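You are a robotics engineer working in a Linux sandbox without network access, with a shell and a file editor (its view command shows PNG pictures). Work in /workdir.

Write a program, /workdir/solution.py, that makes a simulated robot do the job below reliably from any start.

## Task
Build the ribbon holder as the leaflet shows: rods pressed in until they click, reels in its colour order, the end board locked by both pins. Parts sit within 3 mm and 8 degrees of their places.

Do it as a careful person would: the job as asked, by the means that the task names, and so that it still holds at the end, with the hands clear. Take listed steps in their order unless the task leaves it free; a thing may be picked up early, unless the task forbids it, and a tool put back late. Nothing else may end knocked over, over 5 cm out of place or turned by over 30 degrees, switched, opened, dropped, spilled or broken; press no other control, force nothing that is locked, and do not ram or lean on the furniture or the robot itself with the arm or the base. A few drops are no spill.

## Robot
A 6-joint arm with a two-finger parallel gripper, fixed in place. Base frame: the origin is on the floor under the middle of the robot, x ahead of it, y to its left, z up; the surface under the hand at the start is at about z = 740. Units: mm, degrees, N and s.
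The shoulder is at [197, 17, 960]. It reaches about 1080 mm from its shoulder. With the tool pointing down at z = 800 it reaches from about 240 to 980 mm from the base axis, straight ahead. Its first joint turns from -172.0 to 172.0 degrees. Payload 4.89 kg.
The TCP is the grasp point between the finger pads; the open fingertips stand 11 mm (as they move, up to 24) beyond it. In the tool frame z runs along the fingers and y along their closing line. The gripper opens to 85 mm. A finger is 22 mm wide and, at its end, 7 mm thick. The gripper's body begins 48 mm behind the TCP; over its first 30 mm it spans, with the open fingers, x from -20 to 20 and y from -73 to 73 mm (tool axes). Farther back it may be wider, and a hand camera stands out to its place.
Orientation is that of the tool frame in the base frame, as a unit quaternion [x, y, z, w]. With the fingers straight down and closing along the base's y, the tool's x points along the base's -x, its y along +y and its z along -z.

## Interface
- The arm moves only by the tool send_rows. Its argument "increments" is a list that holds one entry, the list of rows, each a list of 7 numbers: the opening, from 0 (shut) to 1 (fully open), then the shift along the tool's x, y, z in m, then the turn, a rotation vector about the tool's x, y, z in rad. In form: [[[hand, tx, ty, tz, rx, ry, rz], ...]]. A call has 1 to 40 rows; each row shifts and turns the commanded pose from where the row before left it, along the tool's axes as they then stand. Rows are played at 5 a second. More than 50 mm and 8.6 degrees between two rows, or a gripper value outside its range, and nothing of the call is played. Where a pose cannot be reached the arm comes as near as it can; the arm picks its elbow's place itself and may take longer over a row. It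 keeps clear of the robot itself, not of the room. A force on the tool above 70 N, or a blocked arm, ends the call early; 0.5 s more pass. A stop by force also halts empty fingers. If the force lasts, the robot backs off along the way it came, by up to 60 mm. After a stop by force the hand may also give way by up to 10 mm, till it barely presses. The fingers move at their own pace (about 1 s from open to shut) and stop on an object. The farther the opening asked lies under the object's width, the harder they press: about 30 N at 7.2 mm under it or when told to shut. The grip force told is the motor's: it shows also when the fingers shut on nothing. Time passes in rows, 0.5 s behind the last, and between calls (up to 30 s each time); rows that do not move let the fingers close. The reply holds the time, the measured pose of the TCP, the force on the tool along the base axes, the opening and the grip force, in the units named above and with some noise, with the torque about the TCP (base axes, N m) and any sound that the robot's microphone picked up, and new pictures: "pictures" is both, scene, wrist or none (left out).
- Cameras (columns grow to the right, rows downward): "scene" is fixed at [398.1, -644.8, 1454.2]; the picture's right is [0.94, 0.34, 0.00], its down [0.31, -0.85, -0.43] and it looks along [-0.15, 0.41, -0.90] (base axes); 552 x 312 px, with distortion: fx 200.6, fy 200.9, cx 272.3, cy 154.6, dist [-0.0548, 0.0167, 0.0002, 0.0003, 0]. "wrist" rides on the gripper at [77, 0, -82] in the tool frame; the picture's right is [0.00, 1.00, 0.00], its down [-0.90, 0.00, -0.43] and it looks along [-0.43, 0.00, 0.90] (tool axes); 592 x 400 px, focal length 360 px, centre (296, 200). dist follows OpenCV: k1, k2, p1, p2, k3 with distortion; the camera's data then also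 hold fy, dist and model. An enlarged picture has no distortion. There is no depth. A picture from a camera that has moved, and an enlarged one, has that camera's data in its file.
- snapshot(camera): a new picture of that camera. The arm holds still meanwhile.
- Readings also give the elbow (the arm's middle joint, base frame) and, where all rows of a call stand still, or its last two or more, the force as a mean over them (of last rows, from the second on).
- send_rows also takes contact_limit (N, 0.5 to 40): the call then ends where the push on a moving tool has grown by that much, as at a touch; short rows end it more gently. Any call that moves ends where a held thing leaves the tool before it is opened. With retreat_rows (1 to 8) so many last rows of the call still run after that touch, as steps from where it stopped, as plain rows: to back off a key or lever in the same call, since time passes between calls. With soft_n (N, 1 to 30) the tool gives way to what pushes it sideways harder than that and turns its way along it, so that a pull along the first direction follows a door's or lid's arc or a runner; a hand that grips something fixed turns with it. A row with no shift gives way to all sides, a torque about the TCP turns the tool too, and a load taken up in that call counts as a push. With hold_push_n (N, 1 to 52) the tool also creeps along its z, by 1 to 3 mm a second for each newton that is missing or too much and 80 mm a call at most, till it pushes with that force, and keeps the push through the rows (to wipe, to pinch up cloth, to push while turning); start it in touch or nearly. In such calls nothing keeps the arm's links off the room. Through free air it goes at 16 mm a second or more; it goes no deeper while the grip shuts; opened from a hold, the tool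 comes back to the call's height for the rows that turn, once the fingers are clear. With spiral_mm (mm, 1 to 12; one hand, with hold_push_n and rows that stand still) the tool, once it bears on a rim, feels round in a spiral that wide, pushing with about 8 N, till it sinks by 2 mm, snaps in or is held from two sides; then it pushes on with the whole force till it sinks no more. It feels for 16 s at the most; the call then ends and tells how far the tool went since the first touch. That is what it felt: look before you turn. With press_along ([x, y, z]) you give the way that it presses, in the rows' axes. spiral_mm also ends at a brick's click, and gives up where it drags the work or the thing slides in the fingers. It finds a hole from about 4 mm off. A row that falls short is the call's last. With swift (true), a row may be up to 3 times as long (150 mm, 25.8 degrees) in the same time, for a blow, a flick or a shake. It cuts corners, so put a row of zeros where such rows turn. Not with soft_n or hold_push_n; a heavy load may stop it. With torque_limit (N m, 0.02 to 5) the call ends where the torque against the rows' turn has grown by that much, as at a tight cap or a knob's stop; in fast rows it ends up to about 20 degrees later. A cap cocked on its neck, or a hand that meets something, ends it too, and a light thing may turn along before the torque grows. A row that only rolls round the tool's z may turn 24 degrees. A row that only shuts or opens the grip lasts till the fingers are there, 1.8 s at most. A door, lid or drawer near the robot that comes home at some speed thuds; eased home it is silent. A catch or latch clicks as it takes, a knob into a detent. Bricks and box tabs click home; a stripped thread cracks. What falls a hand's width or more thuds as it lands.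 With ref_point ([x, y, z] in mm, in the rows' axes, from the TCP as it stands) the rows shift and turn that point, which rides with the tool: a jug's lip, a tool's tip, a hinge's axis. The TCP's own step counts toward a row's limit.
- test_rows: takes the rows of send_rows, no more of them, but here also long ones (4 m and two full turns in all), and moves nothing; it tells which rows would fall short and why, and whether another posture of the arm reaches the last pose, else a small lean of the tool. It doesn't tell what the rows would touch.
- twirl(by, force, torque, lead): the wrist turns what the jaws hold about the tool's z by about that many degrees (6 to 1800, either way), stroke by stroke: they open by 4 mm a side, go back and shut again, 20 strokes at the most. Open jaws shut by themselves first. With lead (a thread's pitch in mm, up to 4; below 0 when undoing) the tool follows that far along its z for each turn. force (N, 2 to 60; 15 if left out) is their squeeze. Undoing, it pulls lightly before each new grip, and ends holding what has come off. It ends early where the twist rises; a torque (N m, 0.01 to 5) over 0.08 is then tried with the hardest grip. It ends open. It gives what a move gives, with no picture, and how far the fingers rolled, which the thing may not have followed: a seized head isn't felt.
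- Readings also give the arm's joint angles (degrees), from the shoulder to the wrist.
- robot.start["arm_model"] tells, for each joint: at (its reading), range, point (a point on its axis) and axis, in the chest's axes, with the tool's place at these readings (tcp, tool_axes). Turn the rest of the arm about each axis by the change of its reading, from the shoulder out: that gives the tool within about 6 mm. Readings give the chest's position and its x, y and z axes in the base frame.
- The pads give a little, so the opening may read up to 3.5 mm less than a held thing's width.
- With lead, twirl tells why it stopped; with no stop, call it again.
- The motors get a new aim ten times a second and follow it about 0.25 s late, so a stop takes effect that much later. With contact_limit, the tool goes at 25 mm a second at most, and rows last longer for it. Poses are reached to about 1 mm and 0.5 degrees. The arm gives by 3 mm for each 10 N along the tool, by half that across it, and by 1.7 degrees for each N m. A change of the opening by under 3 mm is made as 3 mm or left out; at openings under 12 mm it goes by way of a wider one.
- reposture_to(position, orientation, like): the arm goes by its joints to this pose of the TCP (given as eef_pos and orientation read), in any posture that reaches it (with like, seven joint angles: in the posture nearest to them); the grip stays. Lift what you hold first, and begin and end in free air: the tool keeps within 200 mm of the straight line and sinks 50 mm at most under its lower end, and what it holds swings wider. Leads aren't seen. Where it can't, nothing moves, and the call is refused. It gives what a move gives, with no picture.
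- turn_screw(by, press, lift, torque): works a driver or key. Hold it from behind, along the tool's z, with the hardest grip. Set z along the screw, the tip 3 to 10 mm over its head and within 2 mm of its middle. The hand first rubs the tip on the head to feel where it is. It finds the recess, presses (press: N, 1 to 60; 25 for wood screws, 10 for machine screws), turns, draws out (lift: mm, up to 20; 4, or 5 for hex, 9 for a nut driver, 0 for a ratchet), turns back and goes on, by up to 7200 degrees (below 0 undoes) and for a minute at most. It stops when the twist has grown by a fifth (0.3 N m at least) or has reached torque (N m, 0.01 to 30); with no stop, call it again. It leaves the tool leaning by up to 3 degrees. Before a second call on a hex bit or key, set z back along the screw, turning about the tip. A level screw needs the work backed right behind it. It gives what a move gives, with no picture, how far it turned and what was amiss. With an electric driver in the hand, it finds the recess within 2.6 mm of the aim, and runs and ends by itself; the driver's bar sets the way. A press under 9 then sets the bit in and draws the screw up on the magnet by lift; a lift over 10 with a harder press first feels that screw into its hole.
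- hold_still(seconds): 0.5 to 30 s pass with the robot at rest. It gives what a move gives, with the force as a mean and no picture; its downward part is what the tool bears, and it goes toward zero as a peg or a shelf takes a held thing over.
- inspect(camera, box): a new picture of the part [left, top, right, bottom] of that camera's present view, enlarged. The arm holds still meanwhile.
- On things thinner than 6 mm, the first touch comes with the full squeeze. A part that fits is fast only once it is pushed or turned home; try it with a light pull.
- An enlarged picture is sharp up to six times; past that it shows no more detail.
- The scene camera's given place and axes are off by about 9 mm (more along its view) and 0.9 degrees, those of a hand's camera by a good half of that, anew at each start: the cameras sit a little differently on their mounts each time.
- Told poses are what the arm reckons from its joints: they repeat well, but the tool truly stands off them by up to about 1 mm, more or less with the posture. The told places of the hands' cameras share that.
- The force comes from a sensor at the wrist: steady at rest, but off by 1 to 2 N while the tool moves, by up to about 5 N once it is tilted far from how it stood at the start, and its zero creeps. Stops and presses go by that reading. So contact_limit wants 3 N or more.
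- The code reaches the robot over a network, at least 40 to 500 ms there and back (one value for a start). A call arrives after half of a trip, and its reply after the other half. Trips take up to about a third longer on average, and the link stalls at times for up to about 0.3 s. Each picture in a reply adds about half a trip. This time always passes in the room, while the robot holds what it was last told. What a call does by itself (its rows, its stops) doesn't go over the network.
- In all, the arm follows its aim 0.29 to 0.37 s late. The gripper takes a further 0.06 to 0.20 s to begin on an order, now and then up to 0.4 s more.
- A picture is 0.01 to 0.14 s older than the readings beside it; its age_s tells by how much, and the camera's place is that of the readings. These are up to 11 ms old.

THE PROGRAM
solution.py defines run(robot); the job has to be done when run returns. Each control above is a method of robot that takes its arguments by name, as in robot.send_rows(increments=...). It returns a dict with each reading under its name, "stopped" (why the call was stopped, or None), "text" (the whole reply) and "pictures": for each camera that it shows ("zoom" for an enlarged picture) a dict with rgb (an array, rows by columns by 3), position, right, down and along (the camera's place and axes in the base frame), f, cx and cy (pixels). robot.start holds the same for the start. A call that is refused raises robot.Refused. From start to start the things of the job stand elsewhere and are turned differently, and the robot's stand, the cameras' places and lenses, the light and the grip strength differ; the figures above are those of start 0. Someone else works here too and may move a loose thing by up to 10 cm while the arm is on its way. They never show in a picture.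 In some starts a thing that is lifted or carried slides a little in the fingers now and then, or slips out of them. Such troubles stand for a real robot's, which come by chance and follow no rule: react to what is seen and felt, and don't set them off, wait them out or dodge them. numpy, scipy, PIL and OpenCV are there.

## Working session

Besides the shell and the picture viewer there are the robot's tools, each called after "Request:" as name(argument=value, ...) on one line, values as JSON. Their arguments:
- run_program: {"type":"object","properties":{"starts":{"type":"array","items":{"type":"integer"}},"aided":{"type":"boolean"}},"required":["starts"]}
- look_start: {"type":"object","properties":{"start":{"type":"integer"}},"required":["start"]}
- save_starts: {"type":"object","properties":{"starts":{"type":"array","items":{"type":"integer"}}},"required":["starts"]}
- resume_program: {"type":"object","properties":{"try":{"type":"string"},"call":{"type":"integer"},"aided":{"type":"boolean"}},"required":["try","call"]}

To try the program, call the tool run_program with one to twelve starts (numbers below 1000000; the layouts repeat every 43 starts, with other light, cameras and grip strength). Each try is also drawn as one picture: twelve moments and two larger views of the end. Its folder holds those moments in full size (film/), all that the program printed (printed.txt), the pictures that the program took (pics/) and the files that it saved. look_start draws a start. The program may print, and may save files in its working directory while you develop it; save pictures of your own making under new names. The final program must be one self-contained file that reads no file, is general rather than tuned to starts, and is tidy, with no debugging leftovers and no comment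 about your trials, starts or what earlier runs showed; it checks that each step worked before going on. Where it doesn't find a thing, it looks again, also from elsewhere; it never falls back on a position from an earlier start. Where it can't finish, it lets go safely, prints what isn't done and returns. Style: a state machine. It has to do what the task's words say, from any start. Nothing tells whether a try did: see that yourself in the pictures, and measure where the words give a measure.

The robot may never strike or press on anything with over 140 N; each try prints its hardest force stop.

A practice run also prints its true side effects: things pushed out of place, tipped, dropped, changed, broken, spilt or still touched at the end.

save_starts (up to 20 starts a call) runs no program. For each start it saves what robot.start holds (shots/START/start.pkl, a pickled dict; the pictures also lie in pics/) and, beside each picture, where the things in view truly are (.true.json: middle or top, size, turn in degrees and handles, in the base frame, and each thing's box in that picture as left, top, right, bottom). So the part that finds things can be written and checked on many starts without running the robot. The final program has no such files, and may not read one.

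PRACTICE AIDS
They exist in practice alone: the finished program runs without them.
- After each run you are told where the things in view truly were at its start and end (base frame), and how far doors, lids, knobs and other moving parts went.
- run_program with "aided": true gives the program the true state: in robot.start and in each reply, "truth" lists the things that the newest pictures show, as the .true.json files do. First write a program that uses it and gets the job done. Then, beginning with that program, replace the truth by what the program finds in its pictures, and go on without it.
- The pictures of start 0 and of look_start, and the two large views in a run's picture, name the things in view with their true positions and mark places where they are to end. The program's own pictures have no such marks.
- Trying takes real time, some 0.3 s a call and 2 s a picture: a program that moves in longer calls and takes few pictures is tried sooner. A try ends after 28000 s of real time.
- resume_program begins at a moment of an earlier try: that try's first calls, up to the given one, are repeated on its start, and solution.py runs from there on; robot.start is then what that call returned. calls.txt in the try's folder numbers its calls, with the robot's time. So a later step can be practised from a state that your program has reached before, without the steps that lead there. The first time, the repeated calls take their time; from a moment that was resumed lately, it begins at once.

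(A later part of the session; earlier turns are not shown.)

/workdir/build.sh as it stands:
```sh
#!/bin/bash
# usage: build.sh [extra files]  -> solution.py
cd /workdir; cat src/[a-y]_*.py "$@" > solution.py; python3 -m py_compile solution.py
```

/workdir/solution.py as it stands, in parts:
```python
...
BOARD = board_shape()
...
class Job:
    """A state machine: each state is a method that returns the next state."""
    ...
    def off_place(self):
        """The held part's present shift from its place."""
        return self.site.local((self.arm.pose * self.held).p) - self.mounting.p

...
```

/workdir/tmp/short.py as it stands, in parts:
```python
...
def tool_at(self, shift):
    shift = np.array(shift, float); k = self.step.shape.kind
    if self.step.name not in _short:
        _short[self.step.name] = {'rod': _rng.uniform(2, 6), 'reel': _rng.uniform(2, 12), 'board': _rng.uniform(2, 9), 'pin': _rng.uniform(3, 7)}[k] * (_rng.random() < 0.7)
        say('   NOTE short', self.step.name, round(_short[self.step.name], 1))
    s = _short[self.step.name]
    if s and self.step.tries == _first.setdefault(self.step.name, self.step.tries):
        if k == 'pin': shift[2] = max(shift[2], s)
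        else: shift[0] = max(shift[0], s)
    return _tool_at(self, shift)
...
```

```bash
cd /workdir && cat src/a_geom.py src/b_parts.py src/c_arm.py
```

```text
"""Builds the ribbon holder as its leaflet shows: two rods, seven reels, the end board and two pins.

All things are found by fitting their shapes to pictures of the hand camera. Each part is looked at
before it is taken, measured in the fingers before it is put in, and looked at again in its place.
Units are mm, degrees and N. The class Job, at the end, is the state machine.
"""
from functools import lru_cache
from itertools import chain, islice, product

import cv2
import numpy as np
from scipy.ndimage import distance_transform_edt
from scipy.spatial.transform import Rotation

UP = np.array([0.0, 0.0, 1.0])
TABLE_Z = 740.0


# ---------------------------------------------------------------- geometry

def unit(v):
    v = np.asarray(v, float)
    return v / np.maximum(np.linalg.norm(v, axis=-1, keepdims=True), 1e-12)


def turn(rotvec):
    return Rotation.from_rotvec(rotvec).as_matrix()


def rotvec_of(R):
    return Rotation.from_matrix(R).as_rotvec()


def rot_x(deg):
    c, s = np.cos(np.radians(deg)), np.sin(np.radians(deg))
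    return np.array([[1, 0, 0], [0, c, -s], [0, s, c]])


def rot_y(deg):
    c, s = np.cos(np.radians(deg)), np.sin(np.radians(deg))
    return np.array([[c, 0, s], [0, 1, 0], [-s, 0, c]])


def rot_z(deg):
    c, s = np.cos(np.radians(deg)), np.sin(np.radians(deg))
    return np.array([[c, -s, 0], [s, c, 0], [0, 0, 1]])


def wrap(deg):
    return (deg + 180.0) % 360.0 - 180.0


def heading(v):
    return np.degrees(np.arctan2(v[1], v[0]))


def angle_between(a, b):
    return np.degrees(np.arccos(np.clip(unit(a) @ unit(b), -1, 1)))


def squared(axis, toward):
    """Axes with x along axis and z as near to toward as can be."""
    y = unit(np.cross(toward, axis))
    return np.c_[axis, y, np.cross(axis, y)]


def grid(*axes):
    return np.stack(np.meshgrid(*axes, indexing="ij"), -1).reshape(-1, len(axes)).astype(float)


class Pose:
    """A rigid frame: origin p and axes R (as columns)."""

    def __init__(self, p=(0, 0, 0), R=None):
        self.p = np.array(p, float)
        self.R = np.eye(3) if R is None else np.array(R, float)

    def __mul__(self, other):
        return Pose(self.p + self.R @ other.p, self.R @ other.R)

    def inv(self):
        return Pose(-self.R.T @ self.p, self.R.T)

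    def at(self, points):
        return np.asarray(points, float) @ self.R.T + self.p

    def local(self, points):
        return (np.asarray(points, float) - self.p) @ self.R

    def shifted(self, shift):
        return Pose(self.p + shift, self.R)

    def toward(self, other, share):
        return Pose(self.p + share * (other.p - self.p), self.R @ turn(share * rotvec_of(self.R.T @ other.R)))

    def gap(self, other):
        """Distance and angle to another pose."""
        return np.linalg.norm(other.p - self.p), np.degrees(np.linalg.norm(rotvec_of(self.R.T @ other.R)))

    def near(self, other, distance, angle):
        return bool(np.all(np.less_equal(self.gap(other), (distance, angle))))


class Box:
    def __init__(self, low, high):
        self.middle, self.half = np.add(high, low) / 2.0, np.subtract(high, low) / 2.0

    def distance(self, points):
        q = np.abs(points - self.middle) - self.half
        return np.linalg.norm(np.maximum(q, 0), axis=-1) + np.minimum(q.max(-1), 0)

    def corners(self):
        return self.middle + self.half * grid((-1, 1), (-1, 1), (-1, 1))


class Drum:
    """A cylinder round the x axis."""

    def __init__(self, start, end, radius):
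        self.middle, self.half, self.radius = (start + end) / 2.0, (end - start) / 2.0, radius

    def distance(self, points):
        a = np.abs(points[..., 0] - self.middle) - self.half
        b = np.hypot(points[..., 1], points[..., 2]) - self.radius
        return np.hypot(np.maximum(a, 0), np.maximum(b, 0)) + np.minimum(np.maximum(a, b), 0)

    def corners(self):
        side, t = grid((-1, 1), np.arange(16) * np.pi / 8).T
        return np.c_[self.middle + side * self.half, self.radius * np.cos(t), self.radius * np.sin(t)]


class Wedge:
    """A convex outline in y and z, drawn out along x to either side."""

    def __init__(self, outline, half):
        self.outline, self.half = np.array(outline, float), half
        self.normals = unit((np.roll(self.outline, -1, 0) - self.outline)[:, ::-1] * (1, -1))

    def distance(self, points):
        a = np.abs(points[..., 0]) - self.half
        b = (points[..., 1:] @ self.normals.T - (self.outline * self.normals).sum(1)).max(-1)
        return np.hypot(np.maximum(a, 0), np.maximum(b, 0)) + np.minimum(np.maximum(a, b), 0)

    def corners(self):
        return np.array([(x, y, z) for x in (-self.half, self.half) for y, z in self.outline])


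class Body:
    """Solids placed in the room."""

    def __init__(self, solids, pose):
        self.solids, self.pose = solids, pose
        corners = pose.at(np.concatenate([solid.corners() for solid in solids]))
        self.low, self.high = corners.min(0) - 1, corners.max(0) + 1

    def distance(self, points):
        points = self.pose.local(points)
        return np.min([solid.distance(points) for solid in self.solids], axis=0)


def distance_to(bodies, points, limit=30.0):
    """The distance of each point to the nearest body, told up to the limit."""
    flat = points.reshape(-1, 3)
    nearest = np.full(len(flat), limit)
    if len(flat):
        low, high = flat.min(0) - limit, flat.max(0) + limit
        for body in bodies:
            if np.all(body.low < high) and np.all(body.high > low):
                near = np.all((flat > body.low - limit) & (flat < body.high + limit), 1)
                nearest[near] = np.minimum(nearest[near], body.distance(flat[near]))
    return nearest.reshape(points.shape[:-1])


# ---------------------------------------------------------------- the parts
# Holder frame: the origin is on the table under the middle of the upright's inner face,
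# x runs along the rods to their free ends and z points up. Round parts lie along their x.

PLATE_TOP, PLATE_END, HALF_WIDTH, UPRIGHT_TOP = 14.0, 156.0, 78.0, 86.0
ROD_Y, ROD_Z, ROD_END = 38.0, 52.0, 124.0
PIN_X, PIN_Y = 127.0, 62.0
BOARD_X = 111.4
BOARD_OUTLINE = np.array([(-78, -36), (78, -36), (78, 16), (72, 30), (58, 36), (-58, 36), (-72, 30), (-78, 16)], float)

# The leaflet's steps 3 to 9: colour, width, side of the holder, middle along the rod.
REELS = (("purple", 34, 1, 17.3), ("orange", 34, 1, 52.3), ("pink", 34, 1, 87.3),
         ("red", 25, -1, 13.0), ("yellow", 25, -1, 39.3), ("green", 25, -1, 65.8), ("blue", 25, -1, 92.2))

SMOOTH, CREASE, RIM = 0, 1, 2


def lathe(profile, creases=(), sides=48):
    """Edges of a turned part, as rows (start, end, normal on either side, outward, kind)."""
    t = np.linspace(0, 2 * np.pi, sides + 1)
    ring = np.c_[0 * t, np.cos(t), np.sin(t)]
    radial, axis = unit(ring[:-1] + ring[1:]), np.array([1.0, 0, 0])
    normals = [unit((r0 - r1) * axis + (x1 - x0) * radial) for (x0, r0), (x1, r1) in zip(profile, profile[1:])]
    edges = []
    for k, (x, r) in enumerate(profile[:-1]):
        here, there = x * axis + r * ring, profile[k + 1][0] * axis + profile[k + 1][1] * ring
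        for i in range(sides):
            n = normals[k][i]
            edges.append((here[i], there[i], normals[k][i - 1], n, n, SMOOTH))
            if k > 0:
                m = normals[k - 1][i]
                edges.append((here[i], here[i + 1], m, n, m + n, CREASE if k in creases else SMOOTH))
    return edges


def prism(outline, start, end, skip=lambda a, b: False):
    """Edges of a board whose outline in y and z is drawn out along x."""
    axis, edges = np.array([1.0, 0, 0]), []
    corners = np.c_[np.zeros(len(outline)), outline]
    sides = np.roll(corners, -1, 0) - corners
    normals = unit(np.cross(sides, axis))
    for i, corner in enumerate(corners):
        n, m = normals[i], normals[i - 1]
        edges.append((corner + start * axis, corner + end * axis, m, n, m + n, CREASE))
        for x, face in ((start, -axis), (end, axis)):
            edges.append((corner + x * axis, corner + sides[i] + x * axis, face, n, face + n, CREASE))
    return [edge for edge in edges if not skip(edge[0], edge[1])]


def rim(centre, normal, radius, kind=RIM, sides=24):
    """Edges round a hole in a flat face."""
    normal = np.array(normal, float)
    a = np.array([0.0, 1, 0])
    t = np.linspace(0, 2 * np.pi, sides + 1)[:, None]
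    ring = radius * (np.cos(t) * a + np.sin(t) * np.cross(normal, a))
    return [(centre + p, centre + q, normal, normal, -p, kind) for p, q in zip(ring, ring[1:])]


def skin(start, end, radius, woven):
    """Spots over a cylinder's faces and wall: points, normals, areas and whether each is ribbon."""
    spots, axis = [], np.array([1.0, 0, 0])
    for t in np.arange(16) * np.pi / 8:
        out = np.array([0, np.cos(t), np.sin(t)])
        for x, side in ((start, -1), (end, 1)):
            spots += [(x * axis + share * radius * out, side * axis, radius / 4, 0) for share in (0.5, 0.85)]
        for x in np.linspace(start + 3, end - 3, 4):
            spots.append((x * axis + 0.95 * radius * out, out, (end - start) / 4, woven))
    return [np.array(column) for column in zip(*spots)]


class Shape:
    """What a thing looks like (edges and colour) and the room that it takes (solids)."""

    def __init__(self, kind, colour, edges, solids, skin=None, edge_colour=None):
        self.kind, self.colour, self.solids, self.skin = kind, colour, solids, skin
        self.edge_colour = edge_colour or colour
        self.start, self.end, self.left, self.right, self.outward, self.style = (
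            np.array(column, float) for column in zip(*edges))
        self.corners = np.unique(np.round(np.r_[self.start, self.end], 2), axis=0)
        self.extremes = np.concatenate([solid.corners() for solid in solids])
        self.radius = self.corners[:, 1].max()

    def at(self, pose):
        return Body(self.solids, pose)

    def bottom(self, pose):
        return pose.at(self.extremes)[:, 2].min()


def holder_shape():
    plate = np.array([(-78, 0), (78, 0), (78, PLATE_TOP), (-78, PLATE_TOP)], float)
    edges = prism(plate, 0, PLATE_END, lambda a, b: a[0] == b[0] == 0)
    edges += prism(BOARD_OUTLINE + (0, 50), -18, 0, lambda a, b: a[2] == b[2] == PLATE_TOP)
    for side in (-1, 1):
        edges += rim((PIN_X, side * PIN_Y, PLATE_TOP), UP, 6.05) + rim((0, side * ROD_Y, ROD_Z), (1, 0, 0), 6.7)
    solids = [Box((-18, -78, 0), (PLATE_END, 78, PLATE_TOP)), Box((-18, -78, 0), (0, 78, 66)),
              Box((-18, -70, 0), (0, 70, 80)), Box((-18, -58, 0), (0, 58, UPRIGHT_TOP)),
              Box((42, -101, 0), (66, 101, 4))]
    return Shape("holder", "white", edges, solids)


def board_shape():
    edges = prism(BOARD_OUTLINE, -6, 6)
    for x, y in grid((-6, 6), (-ROD_Y, ROD_Y)):
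        edges += rim((x, y, 2), (np.sign(x), 0, 0), 9.0)
    return Shape("board", "white", edges, [Wedge(BOARD_OUTLINE, 6)])


def reel_shape(colour, width):
    h = width / 2.0
    inner = h - 1.2
    edges = lathe([(-h, 0), (-h, 27), (-inner, 27), (-inner, 26.9)], (1,)) + lathe([(-inner, 25.5), (inner, 25.5)])
    edges += lathe([(inner, 26.9), (inner, 27), (h, 27), (h, 0)], (2,))
    for side in (-1, 1):
        edges += rim((side * h, 0, 0), (side, 0, 0), 9.0, CREASE)
    solids = [Drum(-h, h, 25.5), Drum(-h, -inner, 27), Drum(inner, h, 27)]
    return Shape("reel", colour, edges, solids, skin(-h, h, 27, 1))


def leaflet_shape():
    """A folded card: y points to its back, the printed side leans from its foot to the ridge."""
    outline = np.array([(-96, 0), (96, 0), RIDGE], float)
    return Shape("leaflet", "white", prism(outline, -210, 210), [Wedge(outline, 210)])


RIDGE = (30.0, 265.0)
LEAFLET = leaflet_shape()
HOLDER = holder_shape()
BOARD = board_shape()
ROD = Shape("rod", "pale wood",
            lathe([(-68.5, 0), (-68.5, 3.3), (-67.3, 4.5), (-55.5, 4.5), (-55.5, 6), (65, 6), (68.5, 4), (68.5, 0)]),
            [Drum(-67.5, -55.5, 4.5), Drum(-55.5, 65, 6), Drum(65, 68.5, 4)])
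PIN = Shape("pin", "red",
            lathe([(-10.5, 0), (-10.5, 7.95), (10, 7.95), (11.3, 8.95), (17.2, 8.95), (21.5, 5), (21.5, 0)]),
            [Drum(-21.5, -10.5, 4), Drum(-10.5, 11.3, 7.95), Drum(11.3, 17.2, 8.95), Drum(17.2, 21.5, 5)],
            skin(-10.5, 18, 8, 0), "glossy red")


# ---------------------------------------------------------------- the hand

CAMERA = Pose((77, 0, -82), np.array([[0, 1, 0], [-0.9027, 0, -0.4302], [-0.4302, 0, 0.9027]]).T)
FULL_OPENING = 85.0


def fingertip(opening):
    """How far the fingertips stand beyond the TCP."""
    return np.sqrt(57.5 ** 2 - (opening / 2 - 5.65) ** 2) - 33.0


def finger_pieces(opening):
    """The convex pieces of both fingers, each as two rectangles (half x, y from, y to, z) to loft between."""
    y, z = opening / 2.0, fingertip(opening)
    knuckle_y, knuckle_z = (np.interp(opening, (12, 54, 85), values) for values in ((58, 64, 66), (-72, -82, -93)))
    link_y, link_z = y + 7 + (6.2 - y) * 0.35, z - 44.5 + (-38.5 - z) * 0.35
    pieces = [((11, y, y + 7.5, z), (11, y, y + 7.5, z - 38)),
              ((7.5, y + 7, y + 13.5, z - 6), (12, y + 1, y + 26, z - 38)),
              ((13.5, y + 1, y + 27, z - 38), (13.5, y + 1, y + 31, z - 52)),
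              ((13.5, y + 1, y + 14, z - 40), (17.5, link_y - 8, link_y + 8, link_z)),
              ((17.5, link_y - 8, link_y + 8, link_z), (19.5, 6, 21, -88)),
              ((13.5, y + 17, y + 32, z - 50), (14, knuckle_y - 8, knuckle_y + 7, knuckle_z - 5))]
    return pieces + [tuple((h, -b, -a, z) for h, a, b, z in piece) for piece in pieces]


def loft(piece, counts):
    """Points through a lofted piece."""
    s, t, u = grid(*(np.linspace(0, 1, n) for n in counts)).T
    half, low, high, z = np.outer(piece[0], 1 - u) + np.outer(piece[1], u)
    return np.c_[half * (2 * s - 1), low + (high - low) * t, z]


@lru_cache(maxsize=64)
def hand_points(opening):
    """Points over the fingers, palm, camera and wrist, in the tool frame."""
    points = [loft(piece, (4, 2, 9) if k % 6 < 2 else (4, 2, 5)) for k, piece in enumerate(finger_pieces(opening))]
    points.append(loft(((15, -20, 20, -49), (19, -44, 44, -90)), (3, 6, 4)))
    points.append(grid((-59, -47, -35), (-18, 0, 18), (-86, -108, -130)))
    points.append(grid((-15, 0, 15), (-16, 0, 16), (0, -14, -28)) @ rot_y(-25.5).T + (77, 0, -84))
    t = np.radians(np.arange(0, 360, 20))
    for radius, z in ((38, -100), (39, -125), (46, -150), (48, -180), (62, -205), (62, -245), (62, -295)):
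        points.append(np.c_[radius * np.cos(t), radius * np.sin(t), z + 0 * t])
    return np.concatenate(points)


def hand_down(yaw, pitch=0.0):
    """Tool axes with the fingers down and the camera facing the heading yaw; a pitch lowers the camera."""
    return rot_z(yaw) @ np.diag([-1.0, 1, -1]) @ rot_y(-pitch)


# ---------------------------------------------------------------- the arm

class Kinematics:
    """Tells from the arm's model whether, and with which joint angles, a pose is reached."""

    JOINTS = [0, 1, 3, 4, 5, 6]
    SPARE = np.array([[4, 4, 14, 6, 8, 4], [4, 4, 5, 6, 8, 4]])

    def __init__(self, start):
        model = start["arm_model"]
        chest = Pose(start["chest position"], np.array(start["chest axes"], float).T)
        self.at = np.array(model["at"], float)[self.JOINTS]
        self.points = chest.at(np.array(model["point"], float)[self.JOINTS])
        self.axes = unit(np.array(model["axis"], float)[self.JOINTS] @ chest.R.T)
        self.tool = chest * Pose(model["tcp"], np.array(model["tool_axes"], float).T)
        low, high = np.array(model["range"], float)[self.JOINTS].T
        self.low, self.high = low + self.SPARE[0], high - self.SPARE[1]
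        self.centre = self.points[0] * (1, 1, 0)

    def forward(self, angles):
        R, p, points, axes = np.eye(3), np.zeros(3), [], []
        for point, axis, step in zip(self.points, self.axes, turn(self.axes * np.radians(angles - self.at)[:, None])):
            points.append(R @ point + p)
            axes.append(R @ axis)
            R, p = R @ step, p + R @ (point - step @ point)
        return Pose(p, R) * self.tool, np.array(points), np.array(axes)

    def solve(self, goal):
        """Joint angles for a tool pose, in the arm's usual posture, or None where it is out of reach."""
        swing = wrap(heading(goal.p - self.centre) - heading(self.tool.p - self.centre))
        roll = heading(goal.R[:, 1]) - heading(self.tool.R[:, 1])
        angles = self.at + (swing, 0, 0, 0, 0, swing - roll)
        for _ in range(20):
            pose, points, axes = self.forward(angles)
            error = np.r_[goal.p - pose.p, 300 * rotvec_of(goal.R @ pose.R.T)]
            if np.linalg.norm(error) < 1.0:
                angles[[0, 5]] = wrap(angles[[0, 5]])
                return angles if np.all((angles >= self.low) & (angles <= self.high)) else None
            J = np.c_[np.cross(axes, pose.p - points), 300 * axes].T
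            step = np.degrees(np.linalg.solve(J.T @ J + 25 * np.eye(6), J.T @ error))
            angles += step * min(1.0, 20.0 / np.abs(step).max())
        return None

    def links(self, angles):
        """Points along the middle of the forearm and the wrist."""
        elbow, first, second, third = self.forward(angles)[1][2:]
        return np.r_[np.linspace(elbow, first, 8), np.linspace(first, second, 4), np.linspace(second, third, 3)]


class Bumped(Exception):
    """A move through free air ended early."""


class Slipped(Exception):
    """The held part has left the fingers."""


class Arm:
    """Turns poses into rows and keeps track of the commanded pose."""

    def __init__(self, robot):
        self.robot = robot
        self.kinematics = Kinematics(robot.start)
        self.read(robot.start)
        self.aim, self.agreed = self.pose, 1
        self.opening = min(self.width, FULL_OPENING)
        self.held_width = None

    def read(self, reply):
        self.reply = reply
        self.pose = Pose(reply["eef_pos"], Rotation.from_quat(reply["orientation"]).as_matrix())
        self.width = float(reply["gripper_width"])
        self.force = np.array(reply["ft_force"], float)
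        self.stopped = reply.get("stopped")
        self.heard = " ".join(line for line in reply["text"].splitlines() if line.startswith("heard"))

    def steps(self, start, goal, pace):
        distance, angle = start.gap(goal)
        count = int(np.ceil(max(distance / pace, angle / 7.5, 1e-6)))
        return [start.toward(goal, (k + 1) / count) for k in range(count)]

    def rows(self, poses):
        rows = [np.r_[self.opening / FULL_OPENING, here.local(there.p) / 1000, rotvec_of(here.R.T @ there.R)]
                for here, there in zip([self.aim] + poses, poses)]
        return [np.round(rows, 7).tolist()]

    def allows(self, poses):
        """Asks the robot whether it can follow the poses without meeting itself."""
        poses = [pose for before, pose in zip([None] + poses, poses) if pose is not before]
        poses = [poses[k] for k in np.unique(np.linspace(len(poses) - 1, 0, 40).round().astype(int))]
        try:
            return not self.robot.test_rows(increments=self.rows(poses)).get("would fall short")
        except self.robot.Refused:
            return False

    def play(self, poses, rest=0, pictures="none", **options):
        """Sends one row for each pose. Returns False where the robot stopped early."""
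        poses = list(poses) + [poses[-1]] * rest
        for first in range(0, len(poses), 40):
            batch, last = poses[first:first + 40], first + 40 >= len(poses)
            self.read(self.robot.send_rows(increments=self.rows(batch), pictures=pictures if last else "none", **options))
            short = self.stopped or "out of reach" in self.reply["text"]
            self.aim, self.agreed = (self.pose, 1) if short else (batch[-1], self.agreed)
            if self.held_width is not None and self.width < self.held_width - 5.5:
                self.held_width = None
                raise Slipped()
            if short:
                return False
        return True

    def glide(self, poses, rest=0, pictures="none"):
        """Goes through free air."""
        if not self.play(poses, rest, pictures):
            raise Bumped()
        self.agreed += 1
        self.aim = self.aim.toward(self.pose, max(1.0 / self.agreed, 0.2) if self.aim.near(self.pose, 3, 2) else 1.0)

    def move(self, *waypoints, pace=20.0, rest=0, pictures="none"):
        """Goes through free air along straight lines, pausing at the corners."""
        poses, here = [], self.aim
        for goal in waypoints:
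            poses += [here] * (2 if poses else 0) + self.steps(here, goal, pace)
            here = goal
        self.glide(poses, rest, pictures)

    def trim(self, goal):
        """Goes to goal and makes up for what the arm then stands off it."""
        self.move(goal, rest=1)
        for _ in range(2):
            if not self.pose.near(goal, 0.4, 0.35):
                self.aim, self.agreed = self.pose, 1
                self.move(goal, rest=1)

    def swing(self, start, goal, pace):
        """Poses from start to goal that pass round the base and turn the hand the way its joint allows."""
        centre = self.kinematics.centre
        a, b = start.p - centre, goal.p - centre
        sweep = wrap(heading(b) - heading(a))
        yaw = wrap(heading(goal.R[:, 1]) - heading(start.R[:, 1]))
        first, last = self.kinematics.solve(start), self.kinematics.solve(goal)
        if first is not None and last is not None:
            allowed = (last[0] - first[0]) - (last[5] - first[5])
            yaw = allowed + wrap(yaw - allowed)
        level = Pose(goal.p, rot_z(-yaw) @ goal.R)
        distance, tilt = start.gap(level)
        round_base = np.hypot(*(a + b)[:2]) / 2 < 380 and abs(sweep) > 30
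        if round_base:
            distance += np.radians(abs(sweep)) * np.hypot(*b[:2]) / 2
        count = int(np.ceil(max(distance / pace, np.hypot(tilt, yaw) / 7.5, 1e-6)))
        poses = []
        for share in np.arange(1, count + 1) / count:
            pose = start.toward(level, share)
            if round_base:
                pose.p = centre + rot_z(sweep * share) @ (a + share * (rot_z(-sweep) @ b - a))
            poses.append(Pose(pose.p, rot_z(yaw * share) @ pose.R))
        return poses

    def feel(self, goal, limit, pace=5.0, pictures="none", **options):
        """Goes slowly straight to goal. Returns False where it met something first."""
        start = self.aim
        if self.play(self.steps(start, goal, pace), 1, pictures, contact_limit=limit, **options):
            return True
        if "on the row's line" in (self.stopped or ""):
            way = goal.p - start.p
            self.aim = start.toward(goal, (self.pose.p - start.p) @ way / max(way @ way, 1e-6))
        return False

    def grip(self, opening, pictures="none"):
        self.opening, self.held_width = float(np.clip(opening, 0, FULL_OPENING)), None
        self.play([self.aim], 1, pictures)
```

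```bash
cd /workdir && sed -e "s/ \* (_rng.random() < 0.7)/ * (k == 'board')/" -e "/^Job.back_off/d" tmp/short.py > tmp/short_board.py && cat >> tmp/short_board.py <<'E'
_back_off = Job.back_off
def back_off(self):
    return self.let_go if self.step.shape is BOARD and self.off_place()[0] < 12 else _back_off(self)
Job.back_off = back_off
E
./build.sh tmp/tail.py tmp/short_board.py && tail -22 solution.py
```

```text
        say('cpu', time.process_time())


# ---- development only: lets parts go short of their place
_rng = np.random.default_rng()
_tool_at = Job.tool_at
_short = {}; _first = {}
def tool_at(self, shift):
    shift = np.array(shift, float); k = self.step.shape.kind
    if self.step.name not in _short:
        _short[self.step.name] = {'rod': _rng.uniform(2, 6), 'reel': _rng.uniform(2, 12), 'board': _rng.uniform(2, 9), 'pin': _rng.uniform(3, 7)}[k] * (k == 'board')
        say('   NOTE short', self.step.name, round(_short[self.step.name], 1))
    s = _short[self.step.name]
    if s and self.step.tries == _first.setdefault(self.step.name, self.step.tries):
        if k == 'pin': shift[2] = max(shift[2], s)
        else: shift[0] = max(shift[0], s)
    return _tool_at(self, shift)
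Job.tool_at = tool_at
_back_off = Job.back_off
def back_off(self):
    return self.let_go if self.step.shape is BOARD and self.off_place()[0] < 12 else _back_off(self)
Job.back_off = back_off
```

Request:
run_program(starts=[142,143,144,145,146,147,148,149], aided=true)

```text
start 142: the program ran to its end; ended at 612 s after 285 calls; force stops 0; side effects: none; picture: runs/033_start142/film.png
truly, at the start (base frame, mm): locking pin middle [284.0, -561.0, 761.0], turned 67.0 degrees; locking pin middle [200.0, -444.0, 766.0], turned -150.0 degrees; end board middle [98.0, -436.0, 791.0], turned -150.0 degrees; red ribbon reel middle [729.0, -382.0, 776.0], turned 86.0 degrees; yellow ribbon reel middle [622.0, -300.0, 776.0], turned 86.0 degrees; green ribbon reel middle [789.0, -378.0, 776.0], turned 86.0 degrees; blue ribbon reel middle [694.0, -296.0, 776.0], turned 86.0 degrees; purple ribbon reel middle [607.0, -389.0, 776.0], turned 86.0 degrees; orange ribbon reel middle [765.0, -291.0, 776.0], turned 86.0 degrees; pink ribbon reel middle [670.0, -385.0, 776.0], turned 86.0 degrees; holder rod middle [157.0, -340.0, 771.0], turned 28.0 degrees; holder rod middle [182.0, -385.0, 771.0], turned 28.0 degrees
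truly, at the end (base frame, mm): locking pin middle [372.0, -413.0, 764.0], turned 67.0 degrees; locking pin middle [372.0, -537.0, 764.0], turned -150.0 degrees; end board middle [388.0, -474.0, 790.0], turned -180.0 degrees; red ribbon reel middle [486.0, -437.0, 791.0], turned -90.0 degrees; yellow ribbon reel middle [460.0, -437.0, 791.0], turned -89.0 degrees; green ribbon reel middle [433.0, -437.0, 791.0], turned 84.0 degrees; blue ribbon reel middle [407.0, -437.0, 791.0], turned 83.0 degrees; purple ribbon reel middle [482.0, -513.0, 791.0], turned 90.0 degrees; orange ribbon reel middle [448.0, -513.0, 791.0], turned 89.0 degrees; pink ribbon reel middle [412.0, -513.0, 791.0], turned 89.0 degrees; holder rod middle [443.0, -437.0, 792.0], turned 85.0 degrees; holder rod middle [443.0, -513.0, 792.0], turned 86.0 degrees; rod rest middle [160.0, -400.0, 755.0], turned -150.0 degrees; ribbon holder leaflet middle [417.0, -698.0, 873.0], turned 180.0 degrees; reel cradle middle [696.0, -340.0, 748.0], turned -176.0 degrees
The ribbon holder is built.

start 143: the program ran to its end; ended at 444 s after 262 calls; force stops 0; side effects: none; picture: runs/033_start143/film.png
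truly, at the start (base frame, mm): locking pin middle [364.0, -678.0, 761.0], turned 65.0 degrees; locking pin middle [256.0, -767.0, 761.0], turned 92.0 degrees; end board middle [82.0, -592.0, 791.0], turned -138.0 degrees; red ribbon reel middle [681.0, -271.0, 776.0], turned 122.0 degrees; yellow ribbon reel middle [546.0, -267.0, 776.0], turned 122.0 degrees; green ribbon reel middle [727.0, -233.0, 776.0], turned 122.0 degrees; blue ribbon reel middle [602.0, -221.0, 776.0], turned 122.0 degrees; purple ribbon reel middle [587.0, -348.0, 776.0], turned 122.0 degrees; orange ribbon reel middle [658.0, -176.0, 776.0], turned 122.0 degrees; pink ribbon reel middle [635.0, -308.0, 776.0], turned 122.0 degrees; holder rod middle [119.0, -486.0, 771.0], turned 40.0 degrees; holder rod middle [153.0, -524.0, 771.0], turned 40.0 degrees; rod rest middle [135.0, -543.0, 755.0], turned -138.0 degrees
truly, at the end (base frame, mm): locking pin middle [395.0, -506.0, 764.0], turned 65.0 degrees; locking pin middle [307.0, -418.0, 764.0], turned 92.0 degrees; end board middle [363.0, -451.0, 790.0], turned -135.0 degrees; red ribbon reel middle [405.0, -354.0, 791.0], turned -44.0 degrees; yellow ribbon reel middle [387.0, -372.0, 791.0], turned -44.0 degrees; green ribbon reel middle [367.0, -392.0, 791.0], turned -44.0 degrees; blue ribbon reel middle [348.0, -411.0, 791.0], turned -43.0 degrees; purple ribbon reel middle [456.0, -411.0, 791.0], turned -12.0 degrees; orange ribbon reel middle [432.0, -435.0, 791.0], turned -41.0 degrees; pink ribbon reel middle [407.0, -460.0, 791.0], turned -42.0 degrees; holder rod middle [375.0, -384.0, 792.0], turned 118.0 degrees; holder rod middle [429.0, -438.0, 792.0], turned -44.0 degrees; rod rest middle [135.0, -544.0, 755.0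], turned -138.0 degrees; ribbon holder leaflet middle [658.0, -556.0, 873.0], turned -127.0 degrees; reel cradle middle [630.0, -256.0, 748.0], turned -141.0 degrees
The ribbon holder is built.

start 144: the program ran to its end; ended at 605 s after 321 calls; force stops 0; side effects: none; picture: runs/033_start144/film.png
truly, at the start (base frame, mm): locking pin middle [257.0, -508.0, 761.0], turned -46.0 degrees; locking pin middle [14.0, -664.0, 766.0], turned 156.0 degrees; end board middle [-39.0, -576.0, 791.0], turned 156.0 degrees; red ribbon reel middle [667.0, -555.0, 776.0], turned 90.0 degrees; yellow ribbon reel middle [554.0, -481.0, 776.0], turned 90.0 degrees; green ribbon reel middle [727.0, -547.0, 776.0], turned 90.0 degrees; blue ribbon reel middle [626.0, -472.0, 776.0], turned 90.0 degrees; purple ribbon reel middle [546.0, -571.0, 776.0], turned 90.0 degrees; orange ribbon reel middle [697.0, -462.0, 776.0], turned 90.0 degrees; pink ribbon reel middle [609.0, -563.0, 776.0], turned 90.0 degrees; holder rod middle [73.0, -567.0, 771.0], turned -25.0 degrees; holder rod middle [52.0, -615.0, 771.0], turned -25.0 degrees; ribbon holder leaflet middle [499.0, -820.0, 873.0], turned -164.0 degrees; reel cradle middle [632.0, -515.0, 748.0], turned -172.0 degrees
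truly, at the end (base frame, mm): locking pin middle [322.0, -637.0, 764.0], turned -46.0 degrees; locking pin middle [322.0, -513.0, 764.0], turned 157.0 degrees; end board middle [338.0, -576.0, 790.0], turned 180.0 degrees; red ribbon reel middle [436.0, -537.0, 791.0], turned -88.0 degrees; yellow ribbon reel middle [410.0, -537.0, 791.0], turned -90.0 degrees; green ribbon reel middle [382.0, -537.0, 791.0], turned -88.0 degrees; blue ribbon reel middle [356.0, -537.0, 791.0], turned -90.0 degrees; purple ribbon reel middle [430.0, -613.0, 791.0], turned 89.0 degrees; orange ribbon reel middle [396.0, -613.0, 791.0], turned 89.0 degrees; pink ribbon reel middle [362.0, -613.0, 791.0], turned 90.0 degrees; holder rod middle [393.0, -537.0, 792.0], turned -88.0 degrees; holder rod middle [393.0, -613.0, 792.0], turned -89.0 degrees; rod rest middle [27.0, -606.0, 755.0], turned 156.0 degrees; ribbon holder leaflet middle [499.0, -820.0, 873.0], turned -164.0 degrees; reel cradle middle [632.0, -515.0, 748.0], turned -172.0 degrees
The ribbon holder is built.

start 145: the program ran to its end; ended at 486 s after 311 calls; force stops 0; side effects: none; picture: runs/033_start145/film.png
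truly, at the start (base frame, mm): locking pin middle [266.0, -595.0, 761.0], turned 9.0 degrees; locking pin middle [30.0, -529.0, 761.0], turned -92.0 degrees; end board middle [93.0, -412.0, 791.0], turned -173.0 degrees; red ribbon reel middle [669.0, -544.0, 776.0], turned 60.0 degrees; yellow ribbon reel middle [609.0, -424.0, 776.0], turned 60.0 degrees; green ribbon reel middle [724.0, -568.0, 776.0], turned 60.0 degrees; blue ribbon reel middle [675.0, -452.0, 776.0], turned 60.0 degrees; purple ribbon reel middle [556.0, -497.0, 776.0], turned 60.0 degrees; orange ribbon reel middle [742.0, -480.0, 776.0], turned 60.0 degrees; pink ribbon reel middle [614.0, -522.0, 776.0], turned 60.0 degrees; holder rod middle [184.0, -346.0, 771.0], turned 5.0 degrees; holder rod middle [190.0, -398.0, 771.0], turned 5.0 degrees; rod rest middle [164.0, -403.0, 755.0], turned -173.0 degrees
truly, at the end (base frame, mm): locking pin middle [322.0, -537.0, 764.0], turned 9.0 degrees; locking pin middle [322.0, -413.0, 764.0], turned -168.0 degrees; end board middle [337.0, -476.0, 790.0], turned 0.0 degrees; red ribbon reel middle [436.0, -437.0, 791.0], turned -89.0 degrees; yellow ribbon reel middle [410.0, -437.0, 791.0], turned -76.0 degrees; green ribbon reel middle [382.0, -437.0, 791.0], turned -90.0 degrees; blue ribbon reel middle [357.0, -437.0, 791.0], turned -87.0 degrees; purple ribbon reel middle [432.0, -513.0, 791.0], turned 90.0 degrees; orange ribbon reel middle [399.0, -513.0, 791.0], turned 86.0 degrees; pink ribbon reel middle [364.0, -513.0, 791.0], turned 89.0 degrees; holder rod middle [393.0, -437.0, 792.0], turned -71.0 degrees; holder rod middle [393.0, -513.0, 792.0], turned 86.0 degrees; rod rest middle [164.0, -403.0, 755.0], turned -173.0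 degrees; ribbon holder leaflet middle [388.0, -762.0, 873.0], turned -175.0 degrees; reel cradle middle [658.0, -492.0, 748.0], turned 157.0 degrees
The ribbon holder is built.

start 146: the program ran to its end; ended at 544 s after 279 calls; force stops 0; side effects: none; picture: runs/033_start146/film.png
truly, at the start (base frame, mm): locking pin middle [583.0, 169.0, 761.0], turned 14.0 degrees; locking pin middle [460.0, 181.0, 766.0], turned -111.0 degrees; end board middle [376.0, 122.0, 791.0], turned -111.0 degrees; red ribbon reel middle [387.0, 736.0, 776.0], turned 161.0 degrees; yellow ribbon reel middle [280.0, 654.0, 776.0], turned 161.0 degrees; green ribbon reel middle [398.0, 795.0, 776.0], turned 161.0 degrees; blue ribbon reel middle [294.0, 724.0, 776.0], turned 161.0 degrees; purple ribbon reel middle [363.0, 617.0, 776.0], turned 161.0 degrees; orange ribbon reel middle [309.0, 795.0, 776.0], turned 161.0 degrees; pink ribbon reel middle [375.0, 679.0, 776.0], turned 161.0 degrees; holder rod middle [360.0, 234.0, 771.0], turned 68.0 degrees; holder rod middle [409.0, 215.0, 771.0], turned 68.0 degrees; rod rest middle [401.0, 190.0, 755.0], turned -111.0 degrees
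truly, at the end (base frame, mm): locking pin middle [363.0, 372.0, 764.0], turned 14.0 degrees; locking pin middle [487.0, 372.0, 764.0], turned -112.0 degrees; end board middle [425.0, 389.0, 790.0], turned -90.0 degrees; red ribbon reel middle [387.0, 485.0, 791.0], turned 1.0 degrees; yellow ribbon reel middle [387.0, 460.0, 791.0], turned -179.0 degrees; green ribbon reel middle [387.0, 435.0, 791.0], turned 2.0 degrees; blue ribbon reel middle [387.0, 407.0, 791.0], turned 138.0 degrees; purple ribbon reel middle [463.0, 482.0, 791.0], turned 180.0 degrees; orange ribbon reel middle [463.0, 448.0, 791.0], turned 12.0 degrees; pink ribbon reel middle [463.0, 412.0, 791.0], turned 180.0 degrees; holder rod middle [387.0, 444.0, 792.0], turned 149.0 degrees; holder rod middle [463.0, 444.0, 792.0], turned 11.0 degrees; rod rest middle [401.0, 190.0, 755.0], turned -111.0 degrees; ribbon holder leaflet middle [685.0, 500.0, 873.0], turned -95.0 degrees; reel cradle middle [338.0, 716.0, 748.0], turned -101.0 degrees
The ribbon holder is built.

start 147: the program ran to its end; ended at 487 s after 266 calls; force stops 0; side effects: none; picture: runs/033_start147/film.png
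truly, at the start (base frame, mm): locking pin middle [403.0, -494.0, 761.0], turned -102.0 degrees; locking pin middle [231.0, -559.0, 766.0], turned -169.0 degrees; end board middle [137.0, -517.0, 791.0], turned -169.0 degrees; red ribbon reel middle [781.0, -575.0, 776.0], turned 78.0 degrees; yellow ribbon reel middle [686.0, -478.0, 776.0], turned 78.0 degrees; green ribbon reel middle [840.0, -580.0, 776.0], turned 78.0 degrees; blue ribbon reel middle [758.0, -484.0, 776.0], turned 78.0 degrees; purple ribbon reel middle [659.0, -564.0, 776.0], turned 78.0 degrees; orange ribbon reel middle [830.0, -490.0, 776.0], turned 78.0 degrees; pink ribbon reel middle [722.0, -570.0, 776.0], turned 78.0 degrees; holder rod middle [224.0, -446.0, 771.0], turned 9.0 degrees; holder rod middle [234.0, -497.0, 771.0], turned 9.0 degrees
truly, at the end (base frame, mm): locking pin middle [472.0, -537.0, 764.0], turned -102.0 degrees; locking pin middle [472.0, -413.0, 764.0], turned -169.0 degrees; end board middle [487.0, -474.0, 790.0], turned -180.0 degrees; red ribbon reel middle [586.0, -437.0, 791.0], turned -89.0 degrees; yellow ribbon reel middle [561.0, -437.0, 791.0], turned -90.0 degrees; green ribbon reel middle [534.0, -437.0, 791.0], turned -84.0 degrees; blue ribbon reel middle [506.0, -437.0, 791.0], turned -90.0 degrees; purple ribbon reel middle [582.0, -513.0, 791.0], turned 90.0 degrees; orange ribbon reel middle [547.0, -513.0, 791.0], turned 89.0 degrees; pink ribbon reel middle [510.0, -513.0, 791.0], turned 89.0 degrees; holder rod middle [543.0, -437.0, 792.0], turned -84.0 degrees; holder rod middle [543.0, -513.0, 792.0], turned -88.0 degrees; rod rest middle [208.0, -504.0, 755.0], turned -169.0 degrees; reel cradle middle [754.0, -528.0, 748.0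], turned 175.0 degrees; ribbon holder leaflet middle [418.0, -767.0, 873.0], turned -169.0 degrees
The ribbon holder is built.

start 148: the program ran to its end; ended at 511 s after 289 calls; force stops 0; side effects: none; picture: runs/033_start148/film.png
truly, at the start (base frame, mm): locking pin middle [256.0, -630.0, 761.0], turned 168.0 degrees; locking pin middle [112.0, -546.0, 766.0], turned -170.0 degrees; end board middle [19.0, -504.0, 791.0], turned -170.0 degrees; red ribbon reel middle [641.0, -557.0, 776.0], turned 67.0 degrees; yellow ribbon reel middle [566.0, -445.0, 776.0], turned 67.0 degrees; green ribbon reel middle [698.0, -574.0, 776.0], turned 67.0 degrees; blue ribbon reel middle [636.0, -465.0, 776.0], turned 67.0 degrees; purple ribbon reel middle [523.0, -524.0, 776.0], turned 67.0 degrees; orange ribbon reel middle [705.0, -484.0, 776.0], turned 67.0 degrees; pink ribbon reel middle [584.0, -541.0, 776.0], turned 67.0 degrees; holder rod middle [107.0, -434.0, 771.0], turned 8.0 degrees; holder rod middle [116.0, -485.0, 771.0], turned 8.0 degrees; rod rest middle [90.0, -491.0, 755.0], turned -170.0 degrees; pom-pom packet middle [-205.0, -495.0, 749.0], turned -102.0 degrees; ribbon holder leaflet middle [252.0, -831.0, 873.0], turned 176.0 degrees
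truly, at the end (base frame, mm): locking pin middle [322.0, -513.0, 765.0], turned 168.0 degrees; locking pin middle [322.0, -637.0, 764.0], turned -170.0 degrees; end board middle [337.0, -575.0, 790.0], turned -180.0 degrees; red ribbon reel middle [436.0, -537.0, 791.0], turned -63.0 degrees; yellow ribbon reel middle [409.0, -537.0, 791.0], turned -90.0 degrees; green ribbon reel middle [382.0, -537.0, 791.0], turned -90.0 degrees; blue ribbon reel middle [355.0, -537.0, 791.0], turned -90.0 degrees; purple ribbon reel middle [432.0, -613.0, 791.0], turned 87.0 degrees; orange ribbon reel middle [398.0, -613.0, 791.0], turned 90.0 degrees; pink ribbon reel middle [361.0, -613.0, 791.0], turned 90.0 degrees; holder rod middle [393.0, -537.0, 792.0], turned -51.0 degrees; holder rod middle [393.0, -613.0, 792.0], turned 87.0 degrees; rod rest middle [90.0, -491.0, 755.0], turned -170.0 degrees; ribbon holder leaflet middle [252.0, -831.0, 873.0], turned 176.0 degrees; reel cradle middle [624.0, -507.0, 748.0], turned 164.0 degrees
The ribbon holder is built.

start 149: the program ran to its end; ended at 451 s after 267 calls; force stops 0; side effects: none; picture: runs/033_start149/film.png
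truly, at the start (base frame, mm): locking pin middle [534.0, 262.0, 761.0], turned 131.0 degrees; locking pin middle [408.0, 308.0, 766.0], turned -105.0 degrees; end board middle [331.0, 242.0, 791.0], turned -105.0 degrees; red ribbon reel middle [373.0, 803.0, 776.0], turned 161.0 degrees; yellow ribbon reel middle [266.0, 720.0, 776.0], turned 161.0 degrees; green ribbon reel middle [385.0, 861.0, 776.0], turned 161.0 degrees; blue ribbon reel middle [280.0, 791.0, 776.0], turned 161.0 degrees; purple ribbon reel middle [348.0, 683.0, 776.0], turned 161.0 degrees; orange ribbon reel middle [295.0, 861.0, 776.0], turned 161.0 degrees; pink ribbon reel middle [361.0, 745.0, 776.0], turned 161.0 degrees; holder rod middle [304.0, 352.0, 771.0], turned 73.0 degrees; holder rod middle [354.0, 338.0, 771.0], turned 73.0 degrees
truly, at the end (base frame, mm): locking pin middle [363.0, 472.0, 764.0], turned 132.0 degrees; locking pin middle [487.0, 472.0, 764.0], turned -106.0 degrees; end board middle [424.0, 488.0, 790.0], turned -90.0 degrees; red ribbon reel middle [387.0, 586.0, 791.0], turned 0.0 degrees; yellow ribbon reel middle [387.0, 560.0, 791.0], turned 0.0 degrees; green ribbon reel middle [387.0, 533.0, 791.0], turned 1.0 degrees; blue ribbon reel middle [387.0, 507.0, 791.0], turned 0.0 degrees; purple ribbon reel middle [463.0, 582.0, 791.0], turned 179.0 degrees; orange ribbon reel middle [463.0, 548.0, 791.0], turned 13.0 degrees; pink ribbon reel middle [463.0, 511.0, 791.0], turned 147.0 degrees; holder rod middle [387.0, 543.0, 792.0], turned 178.0 degrees; holder rod middle [463.0, 543.0, 792.0], turned 10.0 degrees; rod rest middle [349.0, 312.0, 755.0], turned -105.0 degrees; reel cradle middle [323.0, 782.0, 748.0], turned -102.0 degrees;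 ribbon holder leaflet middle [729.0, 600.0, 873.0], turned -84.0 degrees
The ribbon holder is built.
```

```bash
cd /workdir && python3 odd.py 033 | cut -c1-220 | head -90; for s in 142 144 148; do echo == $s; sed -n '/fit_board/,/next_step/p' runs/033_start$s/trace.txt | cut -c1-200 | head -24; done
```

```text
== 033_start142 cpu 22.63292 [612s c285] report 
   [63s c32] carry far rod | NOTE short far rod 0.0
   [104s c52] carry near rod | NOTE short near rod 0.0
   [144s c72] carry purple reel | NOTE short purple reel 0.0
   [185s c90] carry orange reel | NOTE short orange reel 0.0
   [227s c109] carry pink reel | NOTE short pink reel 0.0
   [266s c128] carry red reel | NOTE short red reel 0.0
   [292s c139] press red reel
   [322s c155] carry yellow reel | NOTE short yellow reel 0.0
   [363s c174] carry green reel | NOTE short green reel 0.0
   [388s c185] press green reel
   [418s c201] carry blue reel | NOTE short blue reel 0.0
   [461s c220] carry end board | NOTE short end board 7.6
   [494s c233] back_off end board
   [503s c238] press end board
   [537s c254] carry far pin | NOTE short far pin 0.0
   [582s c273] carry near pin | NOTE short near pin 0.0
== 033_start143 cpu 21.08641 [444s c262] report 
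   [46s c32] carry far rod | NOTE short far rod 0.0
   [76s c52] carry near rod | NOTE short near rod 0.0
   [104s c72] carry purple reel | NOTE short purple reel 0.0
   [135s c89] carry orange reel | NOTE short orange reel 0.0
   [167s c108] carry pink reel | NOTE short pink reel 0.0
   [196s c125] carry red reel | NOTE short red reel 0.0
   [228s c142] carry yellow reel | NOTE short yellow reel 0.0
   [261s c161] carry green reel | NOTE short green reel 0.0
   [293s c180] carry blue reel | NOTE short blue reel 0.0
   [328s c199] carry end board | NOTE short end board 2.7
   [359s c216] press end board
   [384s c232] carry far pin | NOTE short far pin 0.0
   [419s c250] carry near pin | NOTE short near pin 0.0
== 033_start144 cpu 33.21969 [605s c321] report 
   [24s c16] survey  | discover reel pink None
   [58s c34] carry far rod | NOTE short far rod 0.0
   [94s c54] carry near rod | NOTE short near rod 0.0
   [115s c66] locate purple reel | confirm False reel [-110.7   -4.4   24.1] moved [0. 0.] axis [-56.8  -7.7  -0.2] true-est [13.5 -0.8 11.3] tilt 90
   [118s c68] search purple reel
   [118s c68] search purple reel | discover reel purple (array([-97.5,  -5.1,  35.7]), 3, array([-56.8,  -7.6,  -0.1])) true-est [ 0.3 -0.2 -0.3] tilt 90
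   [150s c82] carry purple reel | NOTE short purple reel 0.0
   [190s c101] carry orange reel | NOTE short orange reel 0.0
   [213s c112] search pink reel
   [232s c120] search pink reel
   [232s c120] search pink reel | discover reel pink (array([-160. ,  -13.9,   35.4]), 3, array([-56.8,  -7.9,  -0.4])) true-est [-0.2  0.4 -0.2] tilt 90
   [264s c134] carry pink reel | NOTE short pink reel 0.0
   [300s c153] carry red reel | NOTE short red reel 0.0
   [327s c166] press red reel
   [354s c182] carry yellow reel | NOTE short yellow reel 0.0
   [394s c201] carry green reel | NOTE short green reel 0.0
   [431s c220] carry blue reel | NOTE short blue reel 0.0
   [474s c257] carry end board | NOTE short end board 3.4
   [504s c274] press end board
   [535s c290] carry far pin | NOTE short far pin 0.0
   [576s c309] carry near pin | NOTE short near pin 0.0
== 033_start145 cpu 25.82372 [486s c311] report 
   [50s c32] carry far rod | NOTE short far rod 0.0
   [83s c52] carry near rod | NOTE short near rod 0.0
   [113s c72] carry purple reel | NOTE short purple reel 0.0
   [113s c72] carry purple reel | measure 0.67 shift [ 1.4 -0.5  3.5] turn [ -0.  -12.1   0.1] holder [-0.9  0.6  0.1] w 53.2 true-est [-0.   0.1  0.2] tilt 103
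   [153s c93] carry orange reel | NOTE short orange reel 0.0
   [187s c112] carry pink reel | NOTE short pink reel 0.0
   [220s c131] carry red reel | NOTE short red reel 0.0
   [253s c148] carry yellow reel | NOTE short yellow reel 0.0
   [288s c167] carry green reel | NOTE short green reel 0.0
   [320s c185] carry blue reel | NOTE short blue reel 0.0
   [358s c210] carry end board | NOTE short end board 6.7
   [358s c210] carry end board | measure 0.76 shift [ 0.3 -0.5  4.8] turn [-0.  -0.1  0.2] holder [-0.2 -0.2  0.3] w 12.0 true-est [-0.9  0.3  0.1] tilt 0
   [384s c223] back_off end board
   [392s c228] press end board
   [419s c244] carry far pin | NOTE short far pin 0.0
   [458s c299] carry near pin | NOTE short near pin 0.0
== 033_start146 cpu 22.63785 [544s c279] report 
   [56s c32] carry far rod | NOTE short far rod 0.0
   [89s c50] carry near rod | NOTE short near rod 0.0
   [121s c68] carry purple reel | NOTE short purple reel 0.0
   [160s c87] carry orange reel | NOTE short orange reel 0.0
   [197s c106] carry pink reel | NOTE short pink reel 0.0
   [232s c125] carry red reel | NOTE short red reel 0.0
   [261s c139] take yellow reel | EXC Slipped stopped in row 6: the held thing left the tool; the commanded pose is now the measured one
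   [270s c143] after_slip yellow reel
   [275s c145] search yellow reel
   [275s c145] search yellow reel | discover reel yellow (array([ -73.7, -163.7,   25.8]), 3, array([-56.2,  11.2,  -0.5])) true-est [ 0.   0.4 -0.2] tilt 90
   [303s c159] carry yellow reel | NOTE short yellow reel 0.0
   [340s c178] carry green reel | NOTE short green reel 0.0
   [377s c197] carry blue reel | NOTE short blue reel 0.0
   [414s c216] carry end board | NOTE short end board 3.5
   [444s c232] press end board
   [474s c248] carry far pin | NOTE short far pin 0.0
   [515s c267] carry near pin | NOTE short near pin 0.0
== 033_start147 cpu 22.29458 [487s c266] report 
   [50s c32] carry far rod | NOTE short far rod 0.0
== 142
[480s c226] fit_board end board
     rows 15 lim 4 tcp [136.1   1.7  91.4] off [25.2  0.4 -0.8] F [-0.4 -0.9 -0.1] w 12.0 stopped in row 11: the force on the tool changed by as much as was ask []
     rows 6 lim 10 tcp [118.3   0.5  91.4] off [ 7.5 -0.8  0. ] F [ 0.3 -0.3 -0.8] w 12.0  []
[494s c233] back_off end board
[494s c233] let_go end board
[499s c236] check end board
     proud 7.5 true-est [ 7.6 -1.   0.1] tilt 0
[503s c238] press end board
     rows 10 lim 5 tcp [149.3  -0.1  44.9] off None F [-0.1 -0.4 -0.2] w 0.0  []
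     rows 7 lim 10 tcp [133.3   0.1  45.1] off None F [ 0.3  0.  -0.6] w 0.0  []
[516s c244] check end board
     proud -0.8 true-est [-0.4 -1.   0.1] tilt 0
[518s c246] next_step end board
== 144
[483s c262] fit_board end board
     rows 15 lim 4 tcp [137.5  14.1  89.2] off [26.3  0.9  0.6] F [-0.7  0.4  0.4] w 12.0 stopped in row 8: the force on the tool changed by as much as was aske []
     rows 7 lim 10 tcp [115.4  12.2  89.3] off [ 4.2 -0.1  0.2] F [ 1.2 -1.5 -0.2] w 12.0  []
[495s c269] let_go end board
[500s c272] check end board
     proud 4.3 true-est [ 4.3  0.6 -0.1] tilt 0
[504s c274] press end board
     rows 11 lim 5 tcp [147.    0.1  44.7] off None F [-1.  -0.   1.1] w 0.0  []
     rows 6 lim 10 tcp [133.5  -0.2  44.4] off None F [-0.   0.2  0.3] w 0.0  []
[516s c280] check end board
     proud -0.1 true-est [-0.7  0.6 -0.1] tilt 0
[518s c282] next_step end board
== 148
[379s c220] fit_board end board
     rows 16 lim 4 tcp [135.9  -1.9  91.4] off [25.6  0.  -1.4] F [0.  0.2 0.2] w 12.0 stopped in row 13: the force on the tool changed by as much as was ask []
     rows 6 lim 10 tcp [118.9  -1.7  91.8] off [8.6 0.2 0.3] F [ 0.4 -0.  -0.2] w 12.0  []
[391s c227] back_off end board
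[391s c227] let_go end board
[395s c230] check end board
     proud 9.2 true-est [ 7.9 -1.5  1.3] tilt 0
[399s c232] press end board
     rows 11 lim 5 tcp [151.4   0.   44.4] off None F [-0.8 -0.5  0.1] w 0.0  []
     rows 7 lim 10 tcp [133.7   0.5  44.6] off None F [-0.2  0.2  0.1] w 0.0  []
[409s c238] check end board
     proud 0.9 true-est [-0.1 -1.4  1.3] tilt 0
[411s c240] next_step end board
```

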